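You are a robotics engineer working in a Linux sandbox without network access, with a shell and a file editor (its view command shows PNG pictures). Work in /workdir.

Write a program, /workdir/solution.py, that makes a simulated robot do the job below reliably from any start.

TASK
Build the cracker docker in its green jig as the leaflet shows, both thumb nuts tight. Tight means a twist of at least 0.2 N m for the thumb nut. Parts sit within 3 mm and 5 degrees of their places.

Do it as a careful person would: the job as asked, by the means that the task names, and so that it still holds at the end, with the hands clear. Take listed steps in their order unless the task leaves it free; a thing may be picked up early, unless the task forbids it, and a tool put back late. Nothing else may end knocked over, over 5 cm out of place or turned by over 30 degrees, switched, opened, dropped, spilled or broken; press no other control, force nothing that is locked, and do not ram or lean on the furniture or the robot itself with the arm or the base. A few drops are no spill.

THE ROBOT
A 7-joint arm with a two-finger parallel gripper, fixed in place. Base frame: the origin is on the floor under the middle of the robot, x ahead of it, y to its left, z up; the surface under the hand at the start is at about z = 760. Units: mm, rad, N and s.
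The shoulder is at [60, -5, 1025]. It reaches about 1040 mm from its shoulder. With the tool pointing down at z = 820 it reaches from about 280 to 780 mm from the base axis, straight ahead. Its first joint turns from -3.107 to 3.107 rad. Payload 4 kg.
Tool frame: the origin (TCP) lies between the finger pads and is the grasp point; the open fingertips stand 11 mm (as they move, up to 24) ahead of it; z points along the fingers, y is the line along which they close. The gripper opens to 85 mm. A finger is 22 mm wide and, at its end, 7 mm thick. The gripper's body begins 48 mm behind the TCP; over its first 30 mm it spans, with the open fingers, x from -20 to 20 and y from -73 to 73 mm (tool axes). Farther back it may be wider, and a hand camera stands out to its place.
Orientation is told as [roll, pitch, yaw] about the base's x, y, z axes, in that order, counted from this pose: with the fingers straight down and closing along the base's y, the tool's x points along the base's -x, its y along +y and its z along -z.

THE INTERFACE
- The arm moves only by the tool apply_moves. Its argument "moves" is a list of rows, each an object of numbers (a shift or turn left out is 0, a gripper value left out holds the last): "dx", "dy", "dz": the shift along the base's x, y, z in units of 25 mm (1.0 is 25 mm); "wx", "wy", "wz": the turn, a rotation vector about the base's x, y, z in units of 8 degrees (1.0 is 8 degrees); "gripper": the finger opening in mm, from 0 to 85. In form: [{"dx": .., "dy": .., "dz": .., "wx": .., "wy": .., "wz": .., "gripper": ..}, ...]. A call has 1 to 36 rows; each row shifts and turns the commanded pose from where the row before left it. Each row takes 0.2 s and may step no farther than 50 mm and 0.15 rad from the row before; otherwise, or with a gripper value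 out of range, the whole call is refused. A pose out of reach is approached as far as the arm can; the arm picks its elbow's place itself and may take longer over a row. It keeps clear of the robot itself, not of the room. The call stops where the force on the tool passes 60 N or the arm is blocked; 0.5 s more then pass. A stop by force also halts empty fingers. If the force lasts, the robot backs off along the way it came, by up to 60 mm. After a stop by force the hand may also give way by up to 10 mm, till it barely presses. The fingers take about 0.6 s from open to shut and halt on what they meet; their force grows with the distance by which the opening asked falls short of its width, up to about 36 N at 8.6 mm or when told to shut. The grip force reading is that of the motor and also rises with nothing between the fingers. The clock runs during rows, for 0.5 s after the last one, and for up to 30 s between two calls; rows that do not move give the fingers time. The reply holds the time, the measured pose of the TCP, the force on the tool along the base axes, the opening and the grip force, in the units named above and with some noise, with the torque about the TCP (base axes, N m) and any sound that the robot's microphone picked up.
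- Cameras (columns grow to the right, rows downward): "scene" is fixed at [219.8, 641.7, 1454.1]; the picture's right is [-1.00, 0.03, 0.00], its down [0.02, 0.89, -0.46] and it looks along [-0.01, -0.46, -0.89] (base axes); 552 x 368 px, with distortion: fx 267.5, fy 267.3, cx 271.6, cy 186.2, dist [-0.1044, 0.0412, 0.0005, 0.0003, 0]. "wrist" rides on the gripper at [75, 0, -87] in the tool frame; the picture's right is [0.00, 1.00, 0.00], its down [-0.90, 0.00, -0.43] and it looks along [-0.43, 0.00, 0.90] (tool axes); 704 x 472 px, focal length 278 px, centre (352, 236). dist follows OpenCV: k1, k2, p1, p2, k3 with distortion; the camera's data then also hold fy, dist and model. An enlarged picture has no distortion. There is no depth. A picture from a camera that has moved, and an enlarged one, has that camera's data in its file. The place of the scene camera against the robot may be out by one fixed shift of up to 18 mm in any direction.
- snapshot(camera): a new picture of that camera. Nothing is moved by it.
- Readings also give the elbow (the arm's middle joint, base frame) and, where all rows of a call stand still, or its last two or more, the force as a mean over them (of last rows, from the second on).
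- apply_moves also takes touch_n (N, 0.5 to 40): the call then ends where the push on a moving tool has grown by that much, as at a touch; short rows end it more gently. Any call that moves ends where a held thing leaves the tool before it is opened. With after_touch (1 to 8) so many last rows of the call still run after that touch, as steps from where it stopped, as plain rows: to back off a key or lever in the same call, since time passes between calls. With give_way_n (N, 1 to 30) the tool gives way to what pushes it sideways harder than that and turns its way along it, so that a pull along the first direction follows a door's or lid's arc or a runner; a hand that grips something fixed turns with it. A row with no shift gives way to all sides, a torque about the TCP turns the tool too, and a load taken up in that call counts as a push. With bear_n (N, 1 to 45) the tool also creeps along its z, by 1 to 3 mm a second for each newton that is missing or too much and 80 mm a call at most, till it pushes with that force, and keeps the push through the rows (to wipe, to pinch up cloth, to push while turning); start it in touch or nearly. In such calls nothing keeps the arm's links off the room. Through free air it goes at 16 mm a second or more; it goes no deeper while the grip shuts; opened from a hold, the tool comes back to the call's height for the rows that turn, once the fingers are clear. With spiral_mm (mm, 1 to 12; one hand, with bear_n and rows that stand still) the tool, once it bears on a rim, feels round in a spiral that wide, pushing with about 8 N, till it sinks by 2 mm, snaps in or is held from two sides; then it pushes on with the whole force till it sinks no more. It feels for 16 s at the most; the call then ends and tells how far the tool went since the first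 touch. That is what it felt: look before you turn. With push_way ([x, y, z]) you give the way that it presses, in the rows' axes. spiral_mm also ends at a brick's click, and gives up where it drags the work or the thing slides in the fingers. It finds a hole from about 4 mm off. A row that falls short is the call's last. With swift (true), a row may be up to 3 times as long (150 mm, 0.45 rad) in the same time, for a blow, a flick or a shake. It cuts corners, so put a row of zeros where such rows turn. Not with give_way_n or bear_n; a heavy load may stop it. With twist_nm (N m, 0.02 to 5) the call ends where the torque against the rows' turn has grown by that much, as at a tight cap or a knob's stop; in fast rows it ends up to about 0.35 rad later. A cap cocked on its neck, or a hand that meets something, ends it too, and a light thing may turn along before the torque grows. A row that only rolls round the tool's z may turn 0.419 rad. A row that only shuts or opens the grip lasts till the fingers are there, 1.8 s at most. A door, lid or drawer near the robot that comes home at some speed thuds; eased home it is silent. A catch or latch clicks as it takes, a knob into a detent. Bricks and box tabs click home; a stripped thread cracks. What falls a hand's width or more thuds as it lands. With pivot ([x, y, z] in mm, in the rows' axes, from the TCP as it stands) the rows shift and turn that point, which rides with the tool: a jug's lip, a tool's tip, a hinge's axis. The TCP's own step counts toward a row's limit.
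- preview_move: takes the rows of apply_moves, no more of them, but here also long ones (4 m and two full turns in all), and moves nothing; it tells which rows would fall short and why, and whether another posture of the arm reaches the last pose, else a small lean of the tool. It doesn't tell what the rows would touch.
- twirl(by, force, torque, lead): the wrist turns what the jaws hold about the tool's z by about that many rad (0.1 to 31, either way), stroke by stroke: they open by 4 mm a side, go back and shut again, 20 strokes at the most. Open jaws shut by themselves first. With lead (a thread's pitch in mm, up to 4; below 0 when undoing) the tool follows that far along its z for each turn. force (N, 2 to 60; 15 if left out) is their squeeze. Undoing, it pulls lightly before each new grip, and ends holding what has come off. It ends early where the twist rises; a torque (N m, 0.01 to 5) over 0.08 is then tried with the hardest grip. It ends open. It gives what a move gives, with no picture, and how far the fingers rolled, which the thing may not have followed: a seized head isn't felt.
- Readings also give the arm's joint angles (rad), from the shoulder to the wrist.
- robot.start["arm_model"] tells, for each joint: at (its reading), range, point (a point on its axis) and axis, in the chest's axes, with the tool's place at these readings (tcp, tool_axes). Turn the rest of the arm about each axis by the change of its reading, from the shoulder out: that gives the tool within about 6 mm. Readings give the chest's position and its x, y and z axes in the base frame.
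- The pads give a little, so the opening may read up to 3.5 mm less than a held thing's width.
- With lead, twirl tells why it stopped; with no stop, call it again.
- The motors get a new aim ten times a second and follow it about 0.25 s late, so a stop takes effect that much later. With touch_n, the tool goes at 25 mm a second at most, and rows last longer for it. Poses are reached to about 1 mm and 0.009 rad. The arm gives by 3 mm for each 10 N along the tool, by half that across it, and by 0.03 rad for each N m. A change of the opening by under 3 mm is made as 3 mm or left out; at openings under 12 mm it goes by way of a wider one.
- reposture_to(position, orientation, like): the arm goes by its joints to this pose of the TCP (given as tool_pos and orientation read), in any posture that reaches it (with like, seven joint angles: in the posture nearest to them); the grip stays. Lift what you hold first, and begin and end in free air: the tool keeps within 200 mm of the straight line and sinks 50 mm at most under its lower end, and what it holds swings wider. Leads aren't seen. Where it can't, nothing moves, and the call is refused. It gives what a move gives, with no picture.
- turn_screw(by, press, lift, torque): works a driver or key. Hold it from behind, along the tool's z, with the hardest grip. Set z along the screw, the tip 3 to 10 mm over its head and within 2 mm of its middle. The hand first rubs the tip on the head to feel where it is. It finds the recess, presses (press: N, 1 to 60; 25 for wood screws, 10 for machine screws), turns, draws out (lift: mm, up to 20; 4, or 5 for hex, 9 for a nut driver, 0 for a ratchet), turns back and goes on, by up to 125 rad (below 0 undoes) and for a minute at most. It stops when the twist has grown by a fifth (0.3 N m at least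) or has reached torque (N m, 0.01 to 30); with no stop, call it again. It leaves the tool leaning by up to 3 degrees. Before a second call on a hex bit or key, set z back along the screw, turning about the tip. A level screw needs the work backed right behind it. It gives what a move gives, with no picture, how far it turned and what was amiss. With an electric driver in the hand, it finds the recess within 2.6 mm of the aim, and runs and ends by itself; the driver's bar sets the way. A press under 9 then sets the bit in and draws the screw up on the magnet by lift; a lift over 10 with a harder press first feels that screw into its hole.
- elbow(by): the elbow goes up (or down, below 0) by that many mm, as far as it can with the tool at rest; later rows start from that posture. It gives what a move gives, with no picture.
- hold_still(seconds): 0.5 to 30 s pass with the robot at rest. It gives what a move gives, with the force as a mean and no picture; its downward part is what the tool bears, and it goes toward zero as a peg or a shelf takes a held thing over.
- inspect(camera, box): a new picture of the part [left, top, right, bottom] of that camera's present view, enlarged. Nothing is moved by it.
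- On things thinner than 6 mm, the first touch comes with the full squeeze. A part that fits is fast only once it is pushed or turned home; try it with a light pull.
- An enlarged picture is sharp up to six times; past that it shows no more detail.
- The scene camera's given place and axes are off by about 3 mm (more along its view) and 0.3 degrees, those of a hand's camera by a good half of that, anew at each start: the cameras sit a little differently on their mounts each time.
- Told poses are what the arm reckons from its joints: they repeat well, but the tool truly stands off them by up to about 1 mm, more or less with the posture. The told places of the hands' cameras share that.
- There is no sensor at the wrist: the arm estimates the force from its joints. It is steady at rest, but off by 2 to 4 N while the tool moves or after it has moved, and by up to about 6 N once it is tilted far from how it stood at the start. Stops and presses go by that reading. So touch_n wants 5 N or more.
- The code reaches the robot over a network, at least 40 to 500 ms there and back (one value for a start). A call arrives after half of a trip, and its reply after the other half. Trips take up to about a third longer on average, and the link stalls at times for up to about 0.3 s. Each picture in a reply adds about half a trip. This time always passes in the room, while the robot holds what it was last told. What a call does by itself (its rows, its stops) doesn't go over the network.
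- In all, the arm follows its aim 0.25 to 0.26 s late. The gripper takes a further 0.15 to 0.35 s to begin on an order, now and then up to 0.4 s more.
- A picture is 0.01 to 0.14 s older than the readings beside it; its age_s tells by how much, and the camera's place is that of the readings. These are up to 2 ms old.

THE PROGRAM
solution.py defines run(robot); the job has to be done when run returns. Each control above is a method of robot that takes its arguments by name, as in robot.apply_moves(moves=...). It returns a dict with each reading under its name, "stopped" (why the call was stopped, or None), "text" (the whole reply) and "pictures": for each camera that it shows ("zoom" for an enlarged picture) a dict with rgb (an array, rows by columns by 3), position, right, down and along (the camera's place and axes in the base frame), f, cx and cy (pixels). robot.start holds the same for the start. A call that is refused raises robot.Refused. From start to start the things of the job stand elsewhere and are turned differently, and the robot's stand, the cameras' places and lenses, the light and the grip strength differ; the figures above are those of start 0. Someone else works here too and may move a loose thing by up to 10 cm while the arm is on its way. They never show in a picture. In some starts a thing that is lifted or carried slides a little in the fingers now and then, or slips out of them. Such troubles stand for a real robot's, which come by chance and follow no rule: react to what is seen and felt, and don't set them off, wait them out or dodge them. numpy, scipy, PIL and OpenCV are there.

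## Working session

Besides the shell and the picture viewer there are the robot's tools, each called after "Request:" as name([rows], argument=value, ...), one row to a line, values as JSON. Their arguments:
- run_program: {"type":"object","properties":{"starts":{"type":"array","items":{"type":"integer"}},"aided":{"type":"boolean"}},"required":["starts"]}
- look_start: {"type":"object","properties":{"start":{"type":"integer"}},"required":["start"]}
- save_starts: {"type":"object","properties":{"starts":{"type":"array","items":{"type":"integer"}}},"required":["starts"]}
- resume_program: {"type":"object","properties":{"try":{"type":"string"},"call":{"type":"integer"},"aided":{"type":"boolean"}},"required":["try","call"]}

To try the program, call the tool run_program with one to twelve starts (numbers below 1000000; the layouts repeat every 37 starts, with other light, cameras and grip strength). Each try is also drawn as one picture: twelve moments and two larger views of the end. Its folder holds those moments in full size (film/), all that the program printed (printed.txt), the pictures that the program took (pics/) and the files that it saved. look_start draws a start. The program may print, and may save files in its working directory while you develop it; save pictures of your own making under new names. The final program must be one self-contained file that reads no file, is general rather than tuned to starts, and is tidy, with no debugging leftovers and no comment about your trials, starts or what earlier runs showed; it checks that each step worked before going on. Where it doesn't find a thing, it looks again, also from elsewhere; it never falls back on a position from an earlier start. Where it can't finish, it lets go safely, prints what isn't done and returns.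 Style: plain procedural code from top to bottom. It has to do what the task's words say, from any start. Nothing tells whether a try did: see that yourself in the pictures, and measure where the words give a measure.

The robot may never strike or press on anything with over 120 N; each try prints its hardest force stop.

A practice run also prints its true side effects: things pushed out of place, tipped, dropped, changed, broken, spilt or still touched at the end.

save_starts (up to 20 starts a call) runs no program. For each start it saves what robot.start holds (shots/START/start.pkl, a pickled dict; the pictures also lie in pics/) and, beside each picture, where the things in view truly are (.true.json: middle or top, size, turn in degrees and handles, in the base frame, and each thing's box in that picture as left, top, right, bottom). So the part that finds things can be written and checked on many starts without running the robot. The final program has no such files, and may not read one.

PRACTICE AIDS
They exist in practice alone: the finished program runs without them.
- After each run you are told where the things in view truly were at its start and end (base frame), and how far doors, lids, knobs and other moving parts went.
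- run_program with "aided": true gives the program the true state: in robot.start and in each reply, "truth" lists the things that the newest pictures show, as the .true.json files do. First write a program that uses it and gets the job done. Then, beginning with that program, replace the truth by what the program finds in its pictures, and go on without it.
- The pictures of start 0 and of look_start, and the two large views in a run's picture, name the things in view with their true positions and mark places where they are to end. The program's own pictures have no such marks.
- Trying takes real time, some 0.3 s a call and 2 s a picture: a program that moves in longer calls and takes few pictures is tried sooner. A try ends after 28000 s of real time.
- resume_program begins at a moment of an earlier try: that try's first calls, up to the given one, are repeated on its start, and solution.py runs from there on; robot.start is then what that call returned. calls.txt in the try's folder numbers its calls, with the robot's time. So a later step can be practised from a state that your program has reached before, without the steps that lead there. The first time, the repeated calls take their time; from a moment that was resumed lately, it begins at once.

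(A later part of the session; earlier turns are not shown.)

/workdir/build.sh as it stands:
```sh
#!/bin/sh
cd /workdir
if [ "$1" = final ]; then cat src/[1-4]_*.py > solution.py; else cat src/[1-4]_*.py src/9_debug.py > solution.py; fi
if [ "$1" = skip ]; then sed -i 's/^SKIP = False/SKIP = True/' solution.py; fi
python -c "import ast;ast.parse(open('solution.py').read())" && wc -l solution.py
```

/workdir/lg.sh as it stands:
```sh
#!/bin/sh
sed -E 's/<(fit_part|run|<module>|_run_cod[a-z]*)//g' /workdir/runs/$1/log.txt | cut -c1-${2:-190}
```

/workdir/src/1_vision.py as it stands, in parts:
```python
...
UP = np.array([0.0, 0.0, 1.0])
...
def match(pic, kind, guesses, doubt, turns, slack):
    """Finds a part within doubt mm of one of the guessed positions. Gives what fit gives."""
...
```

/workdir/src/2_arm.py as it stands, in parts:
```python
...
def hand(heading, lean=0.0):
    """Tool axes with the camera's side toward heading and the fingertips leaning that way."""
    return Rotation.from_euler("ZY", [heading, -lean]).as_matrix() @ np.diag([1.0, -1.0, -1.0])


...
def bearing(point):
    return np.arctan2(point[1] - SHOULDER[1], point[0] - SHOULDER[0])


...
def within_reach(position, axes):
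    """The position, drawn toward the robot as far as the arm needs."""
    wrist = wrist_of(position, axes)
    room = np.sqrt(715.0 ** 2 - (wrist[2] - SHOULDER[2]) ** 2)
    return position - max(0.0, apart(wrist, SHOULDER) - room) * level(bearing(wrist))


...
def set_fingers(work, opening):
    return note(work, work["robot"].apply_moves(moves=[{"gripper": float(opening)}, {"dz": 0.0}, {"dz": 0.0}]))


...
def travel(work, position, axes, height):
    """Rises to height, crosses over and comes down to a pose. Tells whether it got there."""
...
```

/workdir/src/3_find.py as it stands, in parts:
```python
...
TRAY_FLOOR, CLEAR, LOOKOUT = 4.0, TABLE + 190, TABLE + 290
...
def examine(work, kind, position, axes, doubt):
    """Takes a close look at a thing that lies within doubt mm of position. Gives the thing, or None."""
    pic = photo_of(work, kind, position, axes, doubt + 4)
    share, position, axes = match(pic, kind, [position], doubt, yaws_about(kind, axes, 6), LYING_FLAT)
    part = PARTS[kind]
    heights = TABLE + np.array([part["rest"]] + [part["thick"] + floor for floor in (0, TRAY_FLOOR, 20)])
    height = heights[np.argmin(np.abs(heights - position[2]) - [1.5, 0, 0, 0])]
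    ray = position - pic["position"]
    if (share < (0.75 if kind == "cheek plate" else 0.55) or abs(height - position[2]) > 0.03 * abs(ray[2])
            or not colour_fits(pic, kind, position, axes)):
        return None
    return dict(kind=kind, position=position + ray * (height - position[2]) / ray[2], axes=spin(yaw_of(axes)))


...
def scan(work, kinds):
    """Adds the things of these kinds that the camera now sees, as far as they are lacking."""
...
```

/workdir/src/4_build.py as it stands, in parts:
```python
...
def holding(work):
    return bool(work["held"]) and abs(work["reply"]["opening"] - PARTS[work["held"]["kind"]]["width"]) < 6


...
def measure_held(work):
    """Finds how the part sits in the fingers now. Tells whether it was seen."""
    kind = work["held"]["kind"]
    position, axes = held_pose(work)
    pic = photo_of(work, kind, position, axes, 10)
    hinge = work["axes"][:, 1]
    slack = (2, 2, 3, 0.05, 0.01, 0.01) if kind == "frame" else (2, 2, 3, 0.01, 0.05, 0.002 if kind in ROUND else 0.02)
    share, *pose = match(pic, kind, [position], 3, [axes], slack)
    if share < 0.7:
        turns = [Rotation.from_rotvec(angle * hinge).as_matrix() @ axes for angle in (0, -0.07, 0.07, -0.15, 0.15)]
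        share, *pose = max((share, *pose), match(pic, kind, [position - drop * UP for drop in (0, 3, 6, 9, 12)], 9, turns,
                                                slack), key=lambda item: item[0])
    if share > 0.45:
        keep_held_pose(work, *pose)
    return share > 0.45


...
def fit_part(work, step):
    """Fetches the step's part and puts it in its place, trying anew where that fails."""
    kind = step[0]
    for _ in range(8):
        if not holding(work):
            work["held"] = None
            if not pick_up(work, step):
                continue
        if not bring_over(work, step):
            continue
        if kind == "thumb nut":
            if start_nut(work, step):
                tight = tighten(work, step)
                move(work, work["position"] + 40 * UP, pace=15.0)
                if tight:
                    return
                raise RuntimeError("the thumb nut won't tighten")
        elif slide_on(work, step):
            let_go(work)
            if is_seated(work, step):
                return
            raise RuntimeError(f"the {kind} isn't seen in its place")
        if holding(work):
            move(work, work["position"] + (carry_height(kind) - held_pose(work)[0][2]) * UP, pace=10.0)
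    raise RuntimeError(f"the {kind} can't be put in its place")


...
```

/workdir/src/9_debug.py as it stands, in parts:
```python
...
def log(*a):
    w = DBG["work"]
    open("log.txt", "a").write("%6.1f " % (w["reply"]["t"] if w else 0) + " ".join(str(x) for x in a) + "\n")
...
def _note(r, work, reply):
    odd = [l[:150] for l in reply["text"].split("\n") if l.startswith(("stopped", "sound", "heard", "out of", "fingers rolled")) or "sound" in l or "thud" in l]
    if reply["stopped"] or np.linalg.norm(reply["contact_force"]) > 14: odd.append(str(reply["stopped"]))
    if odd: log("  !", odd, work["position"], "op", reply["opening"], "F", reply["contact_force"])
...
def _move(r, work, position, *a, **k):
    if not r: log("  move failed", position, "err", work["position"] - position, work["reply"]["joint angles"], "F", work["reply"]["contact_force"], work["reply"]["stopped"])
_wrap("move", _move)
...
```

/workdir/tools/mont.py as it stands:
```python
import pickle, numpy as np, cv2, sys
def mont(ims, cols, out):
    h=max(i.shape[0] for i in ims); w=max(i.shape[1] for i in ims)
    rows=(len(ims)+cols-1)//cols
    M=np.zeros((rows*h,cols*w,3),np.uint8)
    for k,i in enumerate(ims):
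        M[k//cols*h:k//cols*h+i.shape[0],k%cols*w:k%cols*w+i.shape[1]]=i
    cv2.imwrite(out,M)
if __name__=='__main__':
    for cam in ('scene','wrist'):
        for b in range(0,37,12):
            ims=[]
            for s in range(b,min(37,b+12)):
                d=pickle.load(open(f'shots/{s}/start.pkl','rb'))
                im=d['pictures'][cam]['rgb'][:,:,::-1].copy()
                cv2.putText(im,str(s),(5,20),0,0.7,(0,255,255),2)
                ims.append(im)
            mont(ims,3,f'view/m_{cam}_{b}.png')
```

```bash
cd /workdir && ./lg.sh 017_start28 175 | awk '$1>750' | cut -c1-175
```

```text
 753.0   m158 is_seated cheek plate 0.90 [500.6 415.9 916.8] d [-1.3 -0.   0.6] rot [0.  0.2 0.2]
 753.0 STEP 14 ('thumb nut', -30.0, 151.5) [644.1 117.6 779. ] lean 0 turn 220 side 1 heading 11 real 1271
 762.0   m159 examine<look_again<pick_up thumb nut 0.81 [644.5 118.1 778.7] d [ 0.5  0.5 -0.3] rot [-0.  0.  0.]
 767.3   m160 examine<look_again<pick_up thumb nut 0.81 [644.5 118.2 778.6] d [-0.2  0.  -0.4] rot [-0.  0. -0.]
 771.3   ! ['stopped in row 6: the held thing left the tool; the commanded pose is now the measured one', 'stopped in row 6: the held thing left the tool; the commanded pose i
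 771.3   move failed [644.  118.9 846.6] err [  0.3  -0.4 -10.9] [0.45, 0.899, 0.518, 1.232, -0.447, 1.115, 0.295] F [-0.7, -0.5, -1.4] stopped in row 6: the held thing left t
 771.3   pick_up False op 0.0 q [0.45, 0.899, 0.518, 1.232, -0.447, 1.115, 0.295] elbow z 1284.0
 771.3 STEP 14 ('thumb nut', -30.0, 151.5) [692.5  67.1 779. ] lean 0 turn 220 side 1 heading 6 real 1294
 780.6   m161 examine<look_again<pick_up thumb nut 0.81 [693.3  67.9 778.5] d [ 0.7  0.8 -0.5] rot [-0.  0. -0.]
 785.9   m162 examine<look_again<pick_up thumb nut 0.82 [693.4  68.1 778.8] d [-0.1  0.2 -0.2] rot [-0.  0. -0.]
 790.9   pick_up True op 26.7 q [0.316, 0.99, 0.529, 0.984, -0.454, 1.272, 0.244] elbow z 1253.1
 799.6   m163 measure_site<bring_over studs 0.81 [500.6 416.  924.7] d [-1.2  0.1 -0. ] rot [-0.   0.   0.2]
 799.6   m164 measure_held<bring_over thumb nut 0.75 [525.7 393.7 963.5] d [-0.3 -0.6 -0.7] rot [-0.1  0.2  0. ]
 803.4   bring_over True op 26.7 q [0.766, 0.78, -0.084, 0.944, 0.056, 1.415, 2.231] elbow z 1324.1
 805.0   lower 163.5 got 163.2 mouth [ 0.3 -0.1 -0. ] F [0.6, 0.0, -0.4] op 26.7
 806.4   lower 158.0 got 159.0 mouth [-0.1  0.2 -0. ] F [1.4, -0.3, 0.7] op 26.7
 806.4   m165 measure_held<start_nut thumb nut 0.76 [479.4 436.9 938.5] d [-0.  -0.1 -0.2] rot [-0.   0.3  0. ]
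 814.5   start_nut True op 26.7 q [1.133, 0.869, 0.82, 1.004, -0.602, 1.478, -2.005] elbow z 1293.0
 830.1   m166 examine<scan<survey<find<pick_up thumb nut 0.41 [128.2 429.1 777.6] d [ 2.4  2.  -1.4] rot [ 0.  0. -0.]
 834.4   m167 examine<scan<survey<find<pick_up thumb nut 0.91 [642.7 123.1 779.4] d [-1.1  0.3  0.4] rot [-0. -0. -0.]
 834.4 STEP 15 ('thumb nut', 30.0, 151.5) [642.9 122.9 779. ] lean 0 turn 220 side 1 heading 12 real 1406
 843.5   m168 examine<look_again<pick_up thumb nut 0.79 [643.4 123.8 778.6] d [ 0.5  1.  -0.4] rot [ 0.  0. -0.]
 848.7   m169 examine<look_again<pick_up thumb nut 0.79 [643.7 124.1 778.7] d [ 0.   0.3 -0.3] rot [-0.  0. -0.]
 853.6   pick_up True op 26.7 q [0.45, 0.887, 0.503, 1.206, -0.421, 1.148, 0.278] elbow z 1288.0
 855.2   ! ['stopped in row 4: the held thing left the tool; the commanded pose is now the measured one', 'stopped in row 4: the held thing left the tool; the commanded pose i
 855.2   move failed [643.7 124.2 977.7] err [  0.4  -0.4 -59.7] [0.445, 0.813, 0.513, 1.108, -0.377, 1.307, 0.241] F [-0.1, 0.6, -1.1] stopped in row 4: the held thing left t
 855.2   bring_over False op 0.0 q [0.445, 0.813, 0.513, 1.108, -0.377, 1.307, 0.241] elbow z 1311.9
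 870.4   m170 examine<scan<survey<find<pick_up thumb nut 0.82 [634.1 162.9 776.6] d [-1.1  0.8 -2.4] rot [0. 0. 0.]
 870.4 STEP 15 ('thumb nut', 30.0, 151.5) [633. 164. 779.] lean 0 turn 220 side 1 heading 16 real 1444
 879.3   m171 examine<look_again<pick_up thumb nut 0.74 [636.  162.7 774.3] d [ 3.  -1.4 -4.7] rot [ 0. -0.  0.]
 884.5   m172 examine<look_again<pick_up thumb nut 0.74 [636.3 163.1 774. ] d [-0.1  0.3 -1. ] rot [ 0.  0. -0.]
 889.5   pick_up True op 26.4 q [0.511, 0.895, 0.497, 1.203, -0.422, 1.141, 0.281] elbow z 1286.0
 897.8   m173 measure_site<bring_over stud 0.83 [521.7 394.8 924.7] d [-0.1 -0.   0. ] rot [ 0. -0.  0.]
 897.8   m174 measure_held<bring_over thumb nut 0.70 [568.2 352.1 962.7] d [ 0.5 -0.5 -1.7] rot [ 0.  -0.2  0. ]
 897.8   m175 measure_held<bring_over thumb nut 0.71 [568.7 352.  962. ] d [ 0.9 -0.6 -2.4] rot [ 0.   0.3 -0. ]
 901.6   bring_over True op 25.5 q [0.674, 0.792, -0.073, 0.911, 0.045, 1.449, 2.334] elbow z 1320.1
 903.2   lower 163.5 got 163.2 mouth [ 0.   0.6 -0. ] F [0.7, -1.0, -2.0] op 25.5
 904.6   lower 158.0 got 158.3 mouth [-0.3  0.5 -0. ] F [1.1, -0.5, -1.1] op 25.5
 904.6   m176 measure_held<start_nut thumb nut 0.63 [521.9 394.3 938.2] d [-0.1 -0.   0.2] rot [ 0.  0. -0.]
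 904.6   m177 measure_held<start_nut thumb nut 0.66 [523.  394.2 936.4] d [ 0.9 -0.  -1.6] rot [0.  2.7 0. ]
 904.6   start_nut False op 25.5 q [0.67, 0.798, -0.077, 0.951, 0.047, 1.401, 2.332] elbow z 1318.9
 909.8   m178 measure_site<bring_over stud 0.81 [521.8 394.9 924.8] d [0.  0.1 0. ] rot [-0. -0. -0.]
 909.8   m179 measure_held<bring_over thumb nut 0.68 [568.1 352.2 965.9] d [-0.6  0.1  1.1] rot [ 0.  -1.6  0. ]
 909.8   m180 measure_held<bring_over thumb nut 0.68 [568.1 352.2 965.9] d [-0.6  0.1  1.1] rot [ 0.  -1.6  0. ]
 913.5   bring_over True op 25.5 q [0.656, 0.806, -0.099, 0.883, 0.049, 1.478, 2.327] elbow z 1316.0
 915.1   lower 163.5 got 163.4 mouth [ 0. -0. -0.] F [-0.1, 0.0, -1.4] op 25.5
 916.5   lower 158.0 got 158.2 mouth [ 0.8  0.4 -0. ] F [-1.4, 0.1, -0.3] op 25.5
 916.5   m181 measure_held<start_nut thumb nut 0.66 [521.  394.5 938.6] d [-0.1  0.   0.7] rot [ 0.  -0.6  0. ]
 916.5   m182 measure_held<start_nut thumb nut 0.66 [521.  394.5 938.6] d [-0.1  0.   0.7] rot [ 0.  -0.6  0. ]
 924.8   start_nut True op 25.5 q [1.042, 0.888, 0.813, 0.995, -0.574, 1.471, -1.941] elbow z 1287.0
```

View /workdir/runs/017_start28/film.png

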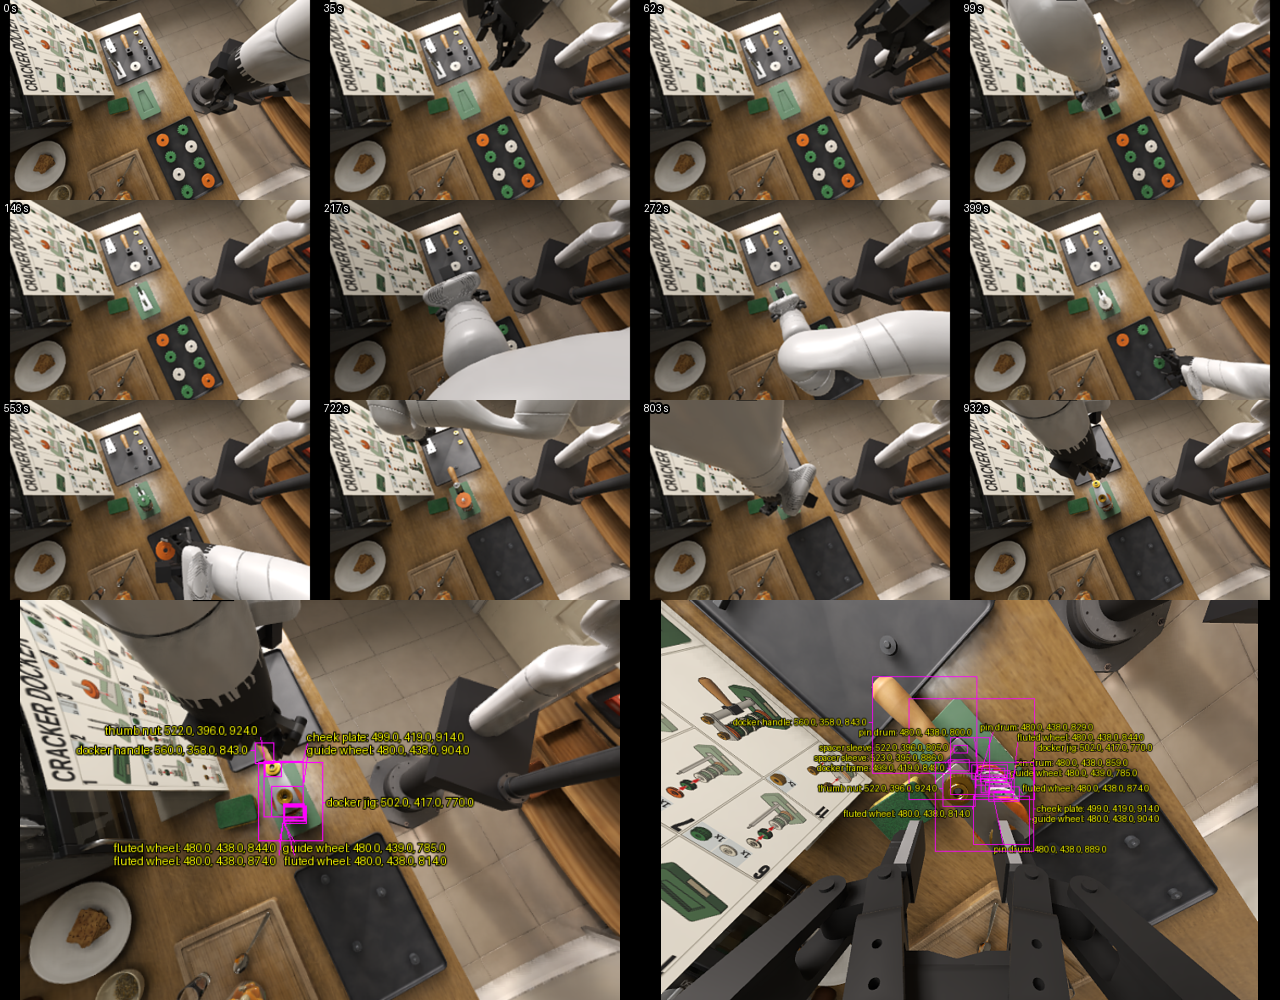

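```bash
cd /workdir && cat tools/mz.py; R=runs/017_start28; python tools/mz.py view/a.png 3 0.6 $R/m160.jpg $R/m167.jpg $R/m169.jpg $R/m170.jpg $R/m171.jpg $R/m172.jpg $R/m164.jpg $R/m175.jpg $R/m181.jpg
```

```text
import sys,glob,cv2,numpy as np,os
sys.path.insert(0,'tools')
from mont import mont
# usage: mz.py out cols scale files...
out,cols,sc=sys.argv[1],int(sys.argv[2]),float(sys.argv[3])
ims=[]
for f in sys.argv[4:]:
    im=cv2.resize(cv2.imread(f),None,fx=sc,fy=sc,interpolation=cv2.INTER_AREA)
    cv2.putText(im,os.path.basename(f)[:-4],(5,18),0,0.55,(0,255,255),2); ims.append(im)
mont(ims,cols,out)
```

View /workdir/view/a.png

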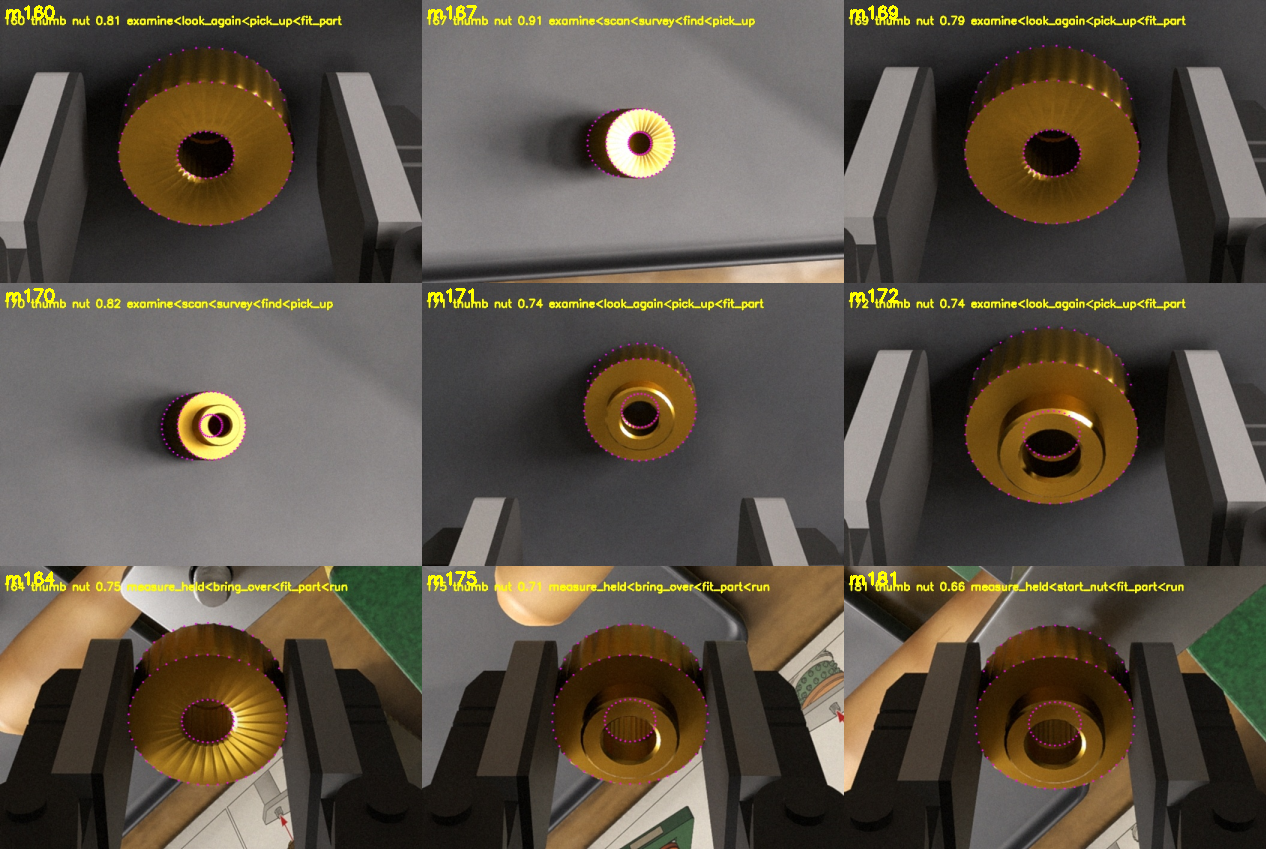

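```bash
cd /workdir && cat > tools/st.py <<'E'
import re,sys,glob,numpy as np
def rows(run):
    out=[]
    for l in open(f'runs/{run}/log.txt'):
        m=re.match(r'\s*([\d.]+)\s+m(\d+) (\S+) ([a-z ]+) ([\d.]+) \[(.*?)\] d \[(.*?)\] rot \[(.*?)\]',l)
        if m: out.append(dict(t=float(m[1]),n=int(m[2]),who=m[3],kind=m[4],sh=float(m[5]),p=np.array(m[6].split(),float),d=np.array(m[7].split(),float),rot=np.array(m[8].split(),float),run=run))
    return out
if __name__=='__main__':
    import os
    R=[r for d in sorted(glob.glob('runs/'+sys.argv[1]+'*')) for r in rows(os.path.basename(d))]
    def cat(r):
        w=r['who']
        for k in ('scan','look_again','measure_held','measure_site','is_seated','calibrate','tighten'):
            if k in w: return k
        return w
    G={}
    for r in R: G.setdefault((cat(r),r['kind']),[]).append(r)
    for k in sorted(G):
        s=np.sort([r['sh'] for r in G[k]])
        if k[0]=='scan': print(k,len(s),'below .55 max',s[s<.55][-3:],'above',s[s>=.55][:4])
        else:
            d=np.array([r['d'] for r in G[k]]); print(k,len(s),s[:4],'med %.2f'%np.median(s),'dxy max %.1f'%np.hypot(d[:,0],d[:,1]).max(),'dz %.1f..%.1f'%(d[:,2].min(),d[:,2].max()))
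    print()
    for r in R:
        if cat(r)=='measure_held' and (np.linalg.norm(r['d'])>2.2 or np.abs(r['rot']).max()>2): print(r['run'],r['t'],r['n'],r['kind'],r['sh'],r['d'],r['rot'])
E
python tools/st.py 017
```

```text
('calibrate', 'jig') 36 [0.78 0.92 0.92 0.92] med 0.95 dxy max 7.0 dz -3.0..2.8
('is_seated', 'cheek plate') 12 [0.82 0.83 0.84 0.87] med 0.91 dxy max 1.3 dz -1.1..0.6
('is_seated', 'fluted wheel') 36 [0.64 0.64 0.65 0.65] med 0.69 dxy max 1.9 dz -1.8..0.5
('is_seated', 'frame') 12 [0.79 0.81 0.81 0.82] med 0.82 dxy max 1.3 dz -0.3..1.0
('is_seated', 'guide wheel') 24 [0.76 0.77 0.77 0.77] med 0.85 dxy max 1.4 dz -2.6..-1.0
('is_seated', 'handle') 12 [0.77 0.79 0.8  0.8 ] med 0.81 dxy max 1.3 dz -2.6..-0.0
('is_seated', 'pin drum') 48 [0.63 0.63 0.65 0.65] med 0.73 dxy max 2.7 dz -2.0..-0.2
('is_seated', 'sleeve') 24 [0.54 0.57 0.58 0.59] med 0.79 dxy max 1.7 dz -0.5..1.2
('look_again', 'cheek plate') 24 [0.92 0.93 0.96 0.97] med 0.97 dxy max 6.9 dz -1.6..0.8
('look_again', 'fluted wheel') 73 [0.38 0.71 0.72 0.72] med 0.78 dxy max 21.1 dz -1.3..1.4
('look_again', 'frame') 25 [0.51 0.72 0.72 0.78] med 0.83 dxy max 5.4 dz -1.3..1.7
('look_again', 'guide wheel') 48 [0.84 0.85 0.85 0.85] med 0.89 dxy max 5.4 dz -1.8..1.3
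('look_again', 'handle') 24 [0.81 0.82 0.83 0.84] med 0.89 dxy max 5.1 dz -1.3..3.0
('look_again', 'pin drum') 100 [0.13 0.14 0.78 0.78] med 0.83 dxy max 6.0 dz -1.5..3.8
('look_again', 'sleeve') 48 [0.84 0.85 0.86 0.87] med 0.90 dxy max 6.0 dz -1.6..2.5
('look_again', 'thumb nut') 54 [0.26 0.74 0.74 0.79] med 0.81 dxy max 5.1 dz -4.7..1.9
('measure_held', 'cheek plate') 12 [0.84 0.88 0.91 0.91] med 0.92 dxy max 6.1 dz -1.5..0.7
('measure_held', 'fluted wheel') 46 [0.64 0.65 0.66 0.67] med 0.71 dxy max 1.8 dz -3.5..0.7
('measure_held', 'frame') 15 [0.67 0.68 0.69 0.69] med 0.78 dxy max 1.3 dz -3.0..0.7
('measure_held', 'guide wheel') 24 [0.79 0.81 0.83 0.83] med 0.85 dxy max 3.5 dz -1.4..1.2
('measure_held', 'handle') 12 [0.8  0.81 0.81 0.83] med 0.85 dxy max 2.9 dz -2.2..0.9
('measure_held', 'pin drum') 48 [0.75 0.78 0.79 0.79] med 0.83 dxy max 1.6 dz -1.8..1.0
('measure_held', 'sleeve') 24 [0.77 0.79 0.8  0.8 ] med 0.85 dxy max 2.0 dz -2.0..0.2
('measure_held', 'thumb nut') 54 [0.63 0.66 0.66 0.66] med 0.77 dxy max 2.2 dz -2.4..1.1
('measure_site', 'jig') 12 [0.82 0.84 0.84 0.84] med 0.85 dxy max 1.0 dz -1.5..0.5
('measure_site', 'stud') 13 [0.71 0.72 0.74 0.74] med 0.78 dxy max 0.7 dz 0.0..0.0
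('measure_site', 'studs') 168 [0.63 0.73 0.76 0.77] med 0.89 dxy max 1.8 dz -1.1..1.1
('scan', 'cheek plate') 46 below .55 max [0.51 0.53 0.53] above [0.55 0.55 0.55 0.57]
('scan', 'fluted wheel') 42 below .55 max [0.46 0.48 0.49] above [0.55 0.63 0.7  0.72]
('scan', 'frame') 197 below .55 max [0.53 0.53 0.54] above [0.56 0.8  0.81 0.83]
('scan', 'guide wheel') 24 below .55 max [] above [0.68 0.79 0.84 0.84]
('scan', 'handle') 16 below .55 max [0.41 0.41 0.48] above [0.71 0.79 0.79 0.81]
('scan', 'jig') 12 below .55 max [] above [0.77 0.86 0.91 0.93]
('scan', 'pin drum') 50 below .55 max [] above [0.82 0.83 0.84 0.84]
('scan', 'sleeve') 110 below .55 max [0.52 0.54 0.54] above [0.66 0.66 0.7  0.74]
('scan', 'thumb nut') 38 below .55 max [0.45 0.45 0.47] above [0.82 0.84 0.84 0.85]

017_start13 637.5 99 handle 0.92 [ 2.3 -1.8 -2.2] [-0.1 -0.5 -0.5]
017_start13 735.8 109 cheek plate 0.84 [ 4.8 -3.8 -1.5] [-0.  -0.7 -0. ]
017_start14 317.7 65 fluted wheel 0.69 [ 0.6 -0.5 -1.6] [ 0.  4. -0.]
017_start25 200.6 60 fluted wheel 0.7 [ 0.2  0.  -1.9] [-0.   3.8  0. ]
017_start25 546.4 100 handle 0.94 [ 1.6 -1.1 -1.6] [-0.1  0.2 -0.3]
017_start26 94.6 43 frame 0.69 [ 0.8  0.5 -2.7] [-0.1 -0.1 -0.3]
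017_start26 245.6 59 fluted wheel 0.71 [-0.  -1.1 -2.5] [-0.  -0.2 -0. ]
017_start26 457.8 80 fluted wheel 0.69 [-0.  -1.3 -3.3] [-0.   0.5  0. ]
017_start26 640.5 100 handle 0.88 [ 1.4 -1.7 -1. ] [-0.1  0.4  0.5]
017_start27 88.6 48 frame 0.75 [ 0.3 -0.4 -3. ] [-0.   0.2 -0.1]
017_start27 308.1 75 fluted wheel 0.71 [ 0.1  0.2 -1.3] [ 0.   3.8 -0. ]
017_start27 653.2 115 cheek plate 0.95 [ 1.6 -1.7 -0.6] [-0.  -0.2  0.3]
017_start28 470.7 119 fluted wheel 0.73 [0.9 0.1 0.4] [-0.  -3.3 -0. ]
017_start28 597.0 134 sleeve 0.8 [ 1.1 -0.9 -2. ] [ 0.1  0.9 -0. ]
017_start28 897.8 175 thumb nut 0.71 [ 0.9 -0.6 -2.4] [ 0.   0.3 -0. ]
017_start28 904.6 177 thumb nut 0.66 [ 0.9 -0.  -1.6] [0.  2.7 0. ]
017_start32 417.4 94 fluted wheel 0.72 [ 1.3 -0.5 -0.3] [ 0.  -2.3 -0. ]
017_start32 510.1 105 fluted wheel 0.71 [ 1.6 -0.8 -3.5] [-0.  4. -0.]
017_start32 712.8 125 handle 0.86 [ 1.8  1.2 -1.1] [-0.1  0.4 -0.5]
017_start32 864.1 144 thumb nut 0.78 [ 2.2  0.1 -1. ] [0. 0. 0.]
017_start5 130.3 72 guide wheel 0.79 [-0.2  3.5  0.1] [-0.   0.3  0. ]
```

```bash
cd /workdir && for s in 32 16; do ./lg.sh 017_start$s 250 | awk '$1>150 && $1<480' | grep -E "measure_|lower|is_seated" | cut -c1-130 | head -42; echo; done
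```

```text
 155.6   m067 measure_site<bring_over jig 0.86 [439.3 429.6 778.5] d [ 0.5  0.  -1.5] rot [-0.  -0.   0.1]
 155.6   m068 measure_held<bring_over frame 0.81 [378.1 448.2 840.3] d [-0.9  1.  -0.4] rot [ 0.1 -0.1 -0. ]
 161.6   lower 9 got 8.6 mouth [ 0.2  0.  -0. ] F [0.0, 1.4, -2.2] op 71.6
 163.1   lower -1.0 got 0.8 mouth [ 0.2 -0.2  0. ] F [-1.9, -0.5, 0.3] op 71.6
 169.3   m069 is_seated frame 0.79 [439.6 429.7 779. ] d [0.2 0.1 0.5] rot [ 0.  -0.2  0. ]
 198.7   m072 measure_site<bring_over studs 0.86 [440.4 430.  924.2] d [1.  0.4 0.6] rot [ 0. -0. -0.]
 198.7   m073 measure_held<bring_over guide wheel 0.87 [494.2 393.  958.7] d [ 0.5 -0.2 -1.3] rot [-0.1  0.8  0. ]
 204.5   lower 158.0 got 157.2 mouth [-0.1  0.6 -0. ] F [-1.1, 0.1, 1.8] op 55.6
 206.1   lower 143.0 got 143.3 mouth [ 0.1 -0.6 -0. ] F [-0.9, 0.5, 1.0] op 55.6
 207.7   lower 35.9 got 140.6 mouth [-0.2 -0.8 -0. ] F [-1.2, 0.7, 2.1] op 55.6
 219.3   lower 35.9 got 35.8 mouth [ 1.1  1.8 -0. ] F [0.2, 0.7, 1.2] op 55.6
 226.2   m074 is_seated guide wheel 0.82 [463.5 446.9 787.3] d [-1.1 -0.8 -1.8] rot [0.2 0.2 0. ]
 253.6   m077 measure_site<bring_over studs 0.88 [439.8 429.4 924. ] d [-0.6 -0.6 -0.1] rot [-0. -0.  0.]
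 253.6   m078 measure_held<bring_over pin drum 0.82 [496.4 393.3 969.1] d [ 1.  -0.4 -1.1] rot [ 0.  -0.4  0. ]
 259.3   lower 168.0 got 168.7 mouth [-0.3  0.2 -0. ] F [-1.5, 1.4, 0.4] op 48.8
 261.1   lower 153.0 got 152.4 mouth [-0.4 -0.1 -0. ] F [-0.5, 0.5, 1.2] op 48.8
 262.6   lower 35.3 got 150.7 mouth [-0.2 -0.2 -0. ] F [-1.1, -0.6, 2.6] op 48.8
 277.9   lower 35.3 got 35.3 mouth [ 0.4 -0.2 -0. ] F [-0.4, 0.5, 2.1] op 48.8
 284.6   m079 is_seated pin drum 0.67 [463.9 448.  808.6] d [-0.1  0.8 -0.5] rot [ 0.  0. -0.]
 312.1   m082 measure_site<bring_over studs 0.87 [439.7 429.6 924.2] d [-0.   0.2  0.1] rot [ 0.  -0.   0.3]
 312.1   m083 measure_held<bring_over fluted wheel 0.70 [494.6 392.7 958.7] d [ 0.9 -0.3 -1.1] rot [-0.   0.5  0. ]
 317.7   lower 158.0 got 157.8 mouth [-0.2  0.3 -0. ] F [-1.2, 1.8, 1.5] op 53.2
 319.4   lower 143.0 got 143.2 mouth [ 0.2 -0.1 -0. ] F [-1.2, 1.1, 2.1] op 53.2
 320.9   lower 39.0 got 140.4 mouth [ 0.2 -0.1 -0. ] F [-0.4, 0.9, 1.0] op 53.2
 335.8   lower 39.0 got 39.6 mouth [-0.2 -0.1 -0. ] F [-1.3, 0.3, 4.1] op 53.2
 342.7   m084 is_seated fluted wheel 0.69 [463.6 448.  818.7] d [-0.3  0.6 -0.5] rot [-0. -0. -0.]
 369.3   m087 measure_site<bring_over studs 0.87 [439.7 429.9 924.2] d [-0.1  0.3  0.1] rot [ 0.  -0.   0.3]
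 369.3   m088 measure_held<bring_over pin drum 0.83 [494.5 392.7 968.4] d [ 1.3 -0.4 -1.1] rot [-0.  -0.3 -0. ]
 374.9   lower 168.0 got 167.5 mouth [-0.3 -0.1 -0. ] F [-1.2, 0.8, 1.5] op 47.6
 376.5   lower 153.0 got 153.2 mouth [ 0.5  0.7 -0. ] F [-0.7, 1.5, 0.6] op 47.6
 381.3   lower 59.0 got 59.4 mouth [ 0.1  0.4 -0. ] F [-0.6, 1.9, 5.1] op 47.6
 387.9   m089 is_seated pin drum 0.71 [463.7 448.2 838.4] d [ 0.   0.3 -0.8] rot [-0. -0.  0.]
 417.4   m092 measure_site<bring_over studs 0.89 [439.8 429.8 924. ] d [ 0.2 -0.1 -0.3] rot [ 0.  0. -0.]
 417.4   m093 measure_held<bring_over fluted wheel 0.69 [495.8 392.9 959.3] d [ 1.3 -0.5 -1. ] rot [ 0.  -0.2  0. ]
 417.4   m094 measure_held<bring_over fluted wheel 0.72 [495.8 392.9 959.9] d [ 1.3 -0.5 -0.3] rot [ 0.  -2.3 -0. ]
 423.4   lower 158.0 got 158.4 mouth [ 0.6  0.  -0. ] F [0.2, 1.4, 1.7] op 52.4
 425.2   lower 143.0 got 142.0 mouth [-0.7 -0.1 -0. ] F [-1.8, 1.0, 1.6] op 52.4
 428.3   lower 94.9 got 95.2 mouth [ 0.6  0.3 -0. ] F [-0.5, 1.7, 1.2] op 52.4
 434.5   m095 is_seated fluted wheel 0.69 [464.3 448.  848.7] d [ 0.4  0.2 -0.3] rot [-0.1  0.   0. ]
 461.1   m098 measure_site<bring_over studs 0.88 [439.7 429.7 924.3] d [-0.1 -0.1  0.3] rot [-0. -0.  0.]
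 461.1   m099 measure_held<bring_over pin drum 0.83 [495.5 393.1 968.8] d [ 1.5 -0.6 -0.9] rot [ 0.  -0.4  0. ]
 466.8   lower 168.0 got 168.2 mouth [-0.2 -0.2 -0. ] F [-1.9, 1.3, 0.7] op 46.8

 155.7   m051 measure_site<bring_over studs 0.93 [362.4 405.3 925.1] d [ 0.1 -0.1  0. ] rot [0. 0. 0.]
 155.7   m052 measure_held<bring_over pin drum 0.81 [322.  458.5 969.4] d [-0.6  0.3 -0.5] rot [-0.  -0.2 -0. ]
 160.0   lower 168.0 got 168.3 mouth [-0.1 -0.6 -0. ] F [1.3, 1.9, -2.9] op 48.8
 161.5   lower 153.0 got 152.8 mouth [-0.2  0.4 -0. ] F [0.6, 0.6, -0.7] op 48.8
 167.1   lower 36.5 got 37.5 mouth [ 0.3  1.  -0. ] F [1.0, -0.6, -1.2] op 48.8
 173.0   m053 is_seated pin drum 0.74 [379.1 431.  809.3] d [ 0.3  0.5 -0.8] rot [0. 0. 0.]
 198.6   m056 measure_site<bring_over studs 0.92 [362.2 405.4 925.1] d [-0.2  0.1 -0. ] rot [ 0.  0. -0.]
 198.6   m057 measure_held<bring_over fluted wheel 0.72 [322.4 458.7 959.6] d [-0.6 -0.1  0. ] rot [-0.  -0.7 -0. ]
 202.9   lower 158.0 got 158.1 mouth [ 0.3  0.4 -0. ] F [1.9, -0.1, 1.5] op 53.2
 204.5   lower 143.0 got 143.0 mouth [-0.4  0.  -0. ] F [0.4, 0.2, -0.7] op 53.2
 209.4   lower 39.0 got 40.2 mouth [-0.   0.4 -0. ] F [1.0, 0.0, 4.0] op 53.2
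 215.8   m058 is_seated fluted wheel 0.67 [379.1 431.2 819.8] d [ 0.5  0.7 -0.3] rot [0. 0. 0.]
 242.2   m061 measure_site<bring_over studs 0.92 [362.3 405.5 925.2] d [0.2 0.1 0. ] rot [0.  0.  0.1]
 242.2   m062 measure_held<bring_over pin drum 0.84 [321.8 459.5 969.6] d [-0.5  0.2 -0.2] rot [ 0.  -0.1  0. ]
 246.4   lower 168.0 got 168.7 mouth [-0.1  0.3 -0. ] F [1.2, -0.6, -1.2] op 48.4
 248.0   lower 153.0 got 152.8 mouth [ 0.6 -0.1 -0. ] F [1.1, -0.4, -1.0] op 48.4
 252.6   lower 59.0 got 59.6 mouth [ 0.1  0.5 -0. ] F [1.5, 0.9, 1.4] op 48.4
 258.3   m063 is_seated pin drum 0.74 [379.1 431.4 839.1] d [ 0.4  0.8 -1. ] rot [0. 0. 0.]
 282.4   m066 measure_site<bring_over studs 0.94 [362.5 405.3 925.1] d [ 0.1 -0.1 -0. ] rot [0. 0. 0.]
 282.4   m067 measure_held<bring_over fluted wheel 0.72 [321.4 458.6 958.9] d [-0.7  0.5  0.1] rot [ 0.1 -0.7  0. ]
 286.6   lower 158.0 got 157.6 mouth [ 0.5  0.5 -0. ] F [1.1, 0.6, 0.9] op 52.4
 288.0   lower 143.0 got 143.2 mouth [-0.9 -0.5 -0. ] F [1.9, 0.9, 1.3] op 52.4
 289.2   lower 69.0 got 141.1 mouth [-1.  -0.7 -0. ] F [0.8, 0.3, 2.2] op 52.4
 307.3   m068 is_seated fluted wheel 0.69 [379.1 431.4 849.5] d [ 0.3  0.9 -0.6] rot [0.1 0.  0. ]
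 331.7   m071 measure_site<bring_over studs 0.94 [362.5 405.2 925.1] d [ 0.1 -0.1 -0. ] rot [ 0.  0. -0.]
 331.7   m072 measure_held<bring_over pin drum 0.79 [322.1 458.7 969.1] d [-0.5  0.2 -0. ] rot [ 0. -0.  0.]
 336.0   lower 168.0 got 167.4 mouth [-0.2 -0.4 -0. ] F [0.0, 1.8, 1.3] op 48.8
 337.3   lower 153.0 got 153.1 mouth [ 0.4 -0.6 -0. ] F [1.0, 0.9, -0.2] op 48.8
 340.7   lower 89.0 got 89.9 mouth [-0.  0. -0.] F [2.2, -0.3, 0.7] op 48.8
 346.0   m073 is_seated pin drum 0.63 [379.1 431.1 868.8] d [ 0.2  0.7 -1.3] rot [ 0. -0. -0.]
 372.0   m076 measure_site<bring_over studs 0.92 [362.5 405.2 925.1] d [-0. -0. -0.] rot [ 0.  0. -0.]
 372.0   m077 measure_held<bring_over fluted wheel 0.71 [321.5 458.7 959.7] d [-0.8  0.6  0. ] rot [ 0.1 -0.4  0. ]
 376.3   lower 158.0 got 158.0 mouth [ 0.3 -0.7 -0. ] F [-0.2, 0.0, 1.2] op 52.4
 377.9   lower 143.0 got 143.0 mouth [-0.7  0.2 -0. ] F [0.9, 1.6, 0.0] op 52.4
 379.0   lower 99.0 got 141.0 mouth [-0.7 -0.3 -0. ] F [-0.5, 2.5, 1.2] op 52.4
 390.1   m078 is_seated fluted wheel 0.71 [378.3 430.6 879.3] d [-0.6  0.3 -0.8] rot [ 0.  0. -0.]
 413.8   m081 measure_site<bring_over studs 0.94 [362.3 405.4 925.2] d [-0.3  0.2  0.1] rot [0. 0. 0.]
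 413.8   m082 measure_held<bring_over pin drum 0.81 [322.  458.8 969.1] d [-0.7  0.4  0. ] rot [ 0.  -0.3  0. ]
 418.1   lower 168.0 got 167.9 mouth [ 0.3  0.3 -0. ] F [2.2, -0.3, -0.1] op 46.8
 419.4   lower 153.0 got 153.5 mouth [-0.6  0.1 -0. ] F [1.8, 1.0, -0.3] op 46.8
 420.6   lower 119.0 got 150.6 mouth [-0.7 -0.2 -0. ] F [0.8, 0.9, 1.0] op 46.8
 431.0   m083 is_seated pin drum 0.83 [378.4 431.3 898.5] d [-0.2  0.7 -1.7] rot [ 0. -0. -0.]
```

```bash
cd /workdir && ./lg.sh 017_start28 400 | awk '$1>345 && $1<386' | sed -E 's/"stopped in row [0-9]: the force on the tool changed[^]]*\]/TOUCH]/' | cut -c1-200; echo; ./lg.sh 017_start25 400 | awk '$1>445 && $1<482' | sed -E 's/"stopped in row [0-9]: the force on the tool changed[^]]*\]/TOUCH]/'| cut -c1-200; awk '$2>354 && $2<386' runs/017_start28/calls.txt; for s in 9 13 26 28; do echo == $s;  ./lg.sh 017_start$s 150 | grep -B5 -A3 "pick_up False" | head -9; done
```

```text
 348.2   m105 measure_site<bring_over studs 0.94 [501.8 415.8 925. ] d [ 0.  -0.2  0.2] rot [0.  0.  0.1]
 348.2   m106 measure_held<bring_over fluted wheel 0.75 [418.5 445.5 960.2] d [ 0.8 -0.   0.1] rot [ 0.  -0.7  0. ]
 351.8   bring_over True op 52.8 q [1.262, 0.899, 0.517, 0.937, 0.112, 1.436, -1.709] elbow z 1284.2
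 353.4   lower 158.0 got 157.5 mouth [-0.3  0.1 -0. ] F [0.3, -0.5, -0.4] op 52.8
 355.0   lower 143.0 got 143.6 mouth [ 0.2  0.9 -0. ] F [0.4, 0.1, -0.9] op 52.8
 356.4   ! [TOUCH] [474.8 442.  927.2] op 52.8 F [-0.4, -0.6, 0.0]
 356.4   move failed [474.7 442.2 855.5] err [ 0.1 -0.2 71.7] [1.267, 0.918, 0.513, 0.991, 0.108, 1.37, -1.733] F [-0.4, -0.6, 0.0] stopped in row 3: the force on the tool changed by as much as was as
 356.4   lower 69.0 got 140.6 mouth [-0.1  0.1 -0. ] F [-0.4, -0.6, 0.0] op 52.8
 382.2   move failed [475.6 440.7 870.3] err [ 0.5 -2.6 -4.7] [1.267, 0.981, 0.503, 1.072, 0.093, 1.244, -1.78] F [-0.6, -0.2, -0.9] None
 384.9   m107 is_seated fluted wheel 0.70 [480.5 437.  849.2] d [-0.2 -0.1 -0.8] rot [-0.1  0.  -0. ]
 384.9 STEP 6 ('pin drum', -30.0, 90) [166.2 601.6 784. ] lean 30 turn 0 side -1 heading 40 real 621

 447.8   m089 measure_site<bring_over studs 0.88 [499.4 358.4 926.2] d [-0.   0.1  0. ] rot [ 0. -0. -0.]
 447.8   m090 measure_held<bring_over guide wheel 0.86 [547.4 284.3 960.1] d [ 0.2  0.2 -0.4] rot [ 0.2  1.  -0. ]
 451.0   bring_over True op 55.3 q [0.129, 1.147, -1.103, 0.71, 0.428, 1.747, 1.78] elbow z 1203.0
 452.4   lower 158.0 got 158.0 mouth [-0.3 -0.  -0. ] F [0.0, 0.3, 0.8] op 55.3
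 453.8   lower 143.0 got 142.6 mouth [-0.   0.4 -0. ] F [-0.5, 0.3, 1.5] op 55.3
 455.2   ! [TOUCH] [529.  339.7 927.9] op 55.3 F [-0.2, -0.6, 0.7]
 455.2   move failed [530.2 339.4 916.9] err [-1.2  0.3 11. ] [0.103, 1.18, -1.131, 0.78, 0.466, 1.681, 1.773] F [-0.2, -0.6, 0.7] stopped in row 3: the force on the tool changed by as much as was ask
 455.2   lower 129.0 got 140.0 mouth [ 1.1 -0.4 -0. ] F [-0.2, -0.6, 0.7] op 55.3
 476.9   move failed [529.  339.  930.7] err [-2.7  2.5 -4.8] [0.099, 1.171, -1.103, 0.799, 0.433, 1.66, 1.772] F [-0.7, -0.8, -0.8] None
 479.0   m091 is_seated guide wheel 0.90 [524.1 342.5 908.6] d [-0.9 -0.3 -2.5] rot [-0.   0.3  0. ]
 479.0 STEP 10 ('sleeve', 30.0, 50) [585.4 182.  814. ] lean 0 turn 180 side -1 heading 19 real 806
220 355.0 s apply_moves
221 356.4 s apply_moves
222 378.2 s apply_moves
223 380.4 s apply_moves
224 382.2 s apply_moves
225 384.9 s apply_moves
226 385.2 s inspect
== 9
 243.9   m063 is_seated fluted wheel 0.65 [479.9 439.1 820. ] d [-1.2 -0.6  0. ] rot [-0. -0.  0.]
 243.9 STEP 4 ('pin drum', -30.0, 60) [309.4 601.  784. ] lean 30 turn 0 side -1 heading 107 real 390
 254.4   m064 examine<look_again<pick_up pin drum 0.90 [309.2 600.1 782.9] d [-0.2 -0.9 -1.1] rot [-0.  0. -0.]
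 259.4   m065 examine<look_again<pick_up pin drum 0.13 [313.1 596.3 783.4] d [ 4.  -3.9 -0.6] rot [ 0. -0.  0.]
 266.0   m066 examine<scan<pick_up pin drum 0.84 [234.4 605.4 782.7] d [ 0.2 -0.3 -1.3] rot [-0. -0.  0.]
 266.0   pick_up False op 85.1 q [0.593, 0.752, -0.747, 1.339, 0.175, 0.808, 0.691] elbow z 1335.0
 266.0 STEP 4 ('pin drum', -30.0, 60) [234.7 605.5 784. ] lean 30 turn 0 side -1 heading 34 real 414
 275.0   m067 examine<look_again<pick_up pin drum 0.89 [234.9 605.4 783.7] d [ 0.2 -0.1 -0.3] rot [-0. -0.  0.]
 280.0   m068 examine<look_again<pick_up pin drum 0.83 [234.7 605.5 784.1] d [-0.2  0.1  0.1] rot [-0.  0.  0.]
== 13
 448.6   m077 is_seated fluted wheel 0.71 [456.8 395.1 878.8] d [-0.1  0.1 -1.3] rot [0.  0.1 0. ]
 448.6 STEP 8 ('pin drum', -30.0, 120) [254.4 543.  780. ] lean 30 turn 0 side 1 heading 30 real 633
 459.1   m078 examine<look_again<pick_up pin drum 0.84 [254.7 542.2 783.6] d [ 0.3 -0.8  3.6] rot [-0.  0.  0.]
 465.5   m079 examine<look_again<pick_up pin drum 0.14 [259.4 538.4 783.7] d [ 4.6 -3.8 -0.3] rot [-0. -0. -0.]
 474.1   m080 examine<scan<pick_up pin drum 0.84 [267.  594.2 783.6] d [ 0.   0.4 -0.4] rot [-0. -0.  0.]
 474.1   pick_up False op 85.3 q [1.632, 0.482, 0.271, 1.637, 0.421, 0.733, -1.15] elbow z 1396.9
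 474.1 STEP 8 ('pin drum', -30.0, 120) [267.  594.1 784. ] lean 30 turn 0 side 1 heading 31 real 663
 483.1   m081 examine<look_again<pick_up pin drum 0.88 [267.5 593.5 783.8] d [ 0.6 -0.6 -0.2] rot [-0.  0.  0.]
 488.7   m082 examine<look_again<pick_up pin drum 0.80 [267.7 593.8 783.9] d [ 0.1  0.3 -0.1] rot [0. 0. 0.]
== 26
 749.1   m111 is_seated cheek plate 0.92 [499.3 392.2 916.3] d [-0.4  0.8 -1.1] rot [-0.2  0.2  0. ]
 749.1 STEP 14 ('thumb nut', -30.0, 151.5) [654.1 114.3 779. ] lean 0 turn 18 side 1 heading 11 real 1215
 760.9   m112 examine<look_again<pick_up thumb nut 0.82 [649.5 112.  778.9] d [-4.6 -2.3 -0.1] rot [ 0. -0.  0.]
 766.5   m113 examine<look_again<pick_up thumb nut 0.26 [653.7 109.3 780.5] d [ 4.1 -2.7  1.5] rot [-0.  0. -0.]
 774.5   m114 examine<scan<pick_up thumb nut 0.85 [749.4 111.4 780. ] d [0.  0.6 1. ] rot [-0. -0.  0.]
 774.5   pick_up False op 85.3 q [0.005, 0.801, -0.433, 0.956, 0.307, 1.436, -0.169] elbow z 1319.0
 774.5 STEP 14 ('thumb nut', -30.0, 151.5) [701.6  63.1 779. ] lean 0 turn 18 side 1 heading 6 real 1254
 782.9   m115 examine<look_again<pick_up thumb nut 0.80 [699.1  62.4 779. ] d [-2.5 -0.7  0. ] rot [ 0. -0.  0.]
 788.8   m116 examine<look_again<pick_up thumb nut 0.79 [698.6  62.4 779.5] d [-0.4  0.   0.5] rot [ 0. -0.  0.]
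== 28
 421.2   lower 89.0 got 89.3 mouth [-0.4  0.1 -0. ] F [0.4, 1.4, -0.1] op 48.7
 427.4   m112 is_seated pin drum 0.75 [480.1 436.9 868.7] d [-0.8 -0.3 -1.2] rot [ 0. -0.  0.]
 427.4 STEP 7 ('fluted wheel', -30.0, 100) [577.  191.4 783. ] lean 30 turn 0 side -1 heading 100 real 687
 438.0   m113 examine<look_again<pick_up fluted wheel 0.38 [562.1 176.5 783.1] d [-14.9 -14.9   0.1] rot [ 0.  0. -0.]
 444.8   m114 examine<scan<pick_up fluted wheel 0.74 [610.7 266.4 784.1] d [-0.1  0.9  1.1] rot [-0.  0.  0.]
 444.8   pick_up False op 84.7 q [-0.442, 0.911, -1.098, 1.285, 0.288, 1.21, 1.281] elbow z 1287.0
 444.8 STEP 7 ('fluted wheel', -30.0, 100) [610.9 266.6 783. ] lean 30 turn 0 side -1 heading 66 real 704
 453.1   m115 examine<look_again<pick_up fluted wheel 0.76 [611.2 266.9 783. ] d [ 0.3  0.3 -0. ] rot [-0. -0. -0.]
 458.3   m116 examine<look_again<pick_up fluted wheel 0.79 [611.2 267.4 783. ] d [-0.1  0.5  0. ] rot [ 0. -0. -0.]
```

```bash
cd /workdir && python - <<'E'
p='src/3_find.py'; s=open(p).read()
s=s.replace('''    if (share < (0.75 if kind == "cheek plate" else 0.55) or abs''','''    if (share < {"cheek plate": 0.75, "frame": 0.64}.get(kind, 0.6) or abs''')
open(p,'w').write(s)
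p='src/4_build.py'; s=open(p).read()
s=s.replace('''        share, *pose = max((share, *pose), match(pic, kind, [position - drop * UP for drop in (0, 3, 6, 9, 12)], 9, turns,
                                                slack), key=lambda item: item[0])
''','''        slid = match(pic, kind, [position - drop * UP for drop in (0, 3, 6, 9, 12)], 9, turns, slack)
        if slid[0] > share + 0.07:
            share, *pose = slid
''')
s=s.replace('''        if not holding(work):
            work["held"] = None
            if not pick_up''','''        if not holding(work):
            if work["held"]:
                work["held"] = None
                set_fingers(work, 85)
                way = bearing(work["position"])
                travel(work, within_reach(np.r_[work["position"][:2], LOOKOUT - 60], hand(way, 0.44)), hand(way, 0.44), CLEAR + 20)
                scan(work, [kind])
            if not pick_up''')
open(p,'w').write(s)
p='src/9_debug.py'; s=open(p).read()
s=s.replace('''odd = [l[:150] for l in reply["text"].split("\\n") if l.startswith(("stopped", "sound"''','''odd = [l[:150] for l in reply["text"].split("\\n") if l.startswith(("sound"''')
s=s.replace('''odd.append(str(reply["stopped"]))''','''odd.append(str(reply["stopped"]).replace("the force on the tool changed by as much as was asked", "TOUCH")[:60])''')
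s=s.replace('''"F", work["reply"]["contact_force"], work["reply"]["stopped"])''','''"F", work["reply"]["contact_force"])''')
s=s.replace('''    if not r: log("  move failed"''','''    if not r and not work["reply"]["stopped"]: log("  move failed"''')
open(p,'w').write(s)
E
./build.sh skip
```

```text
955 solution.py
```

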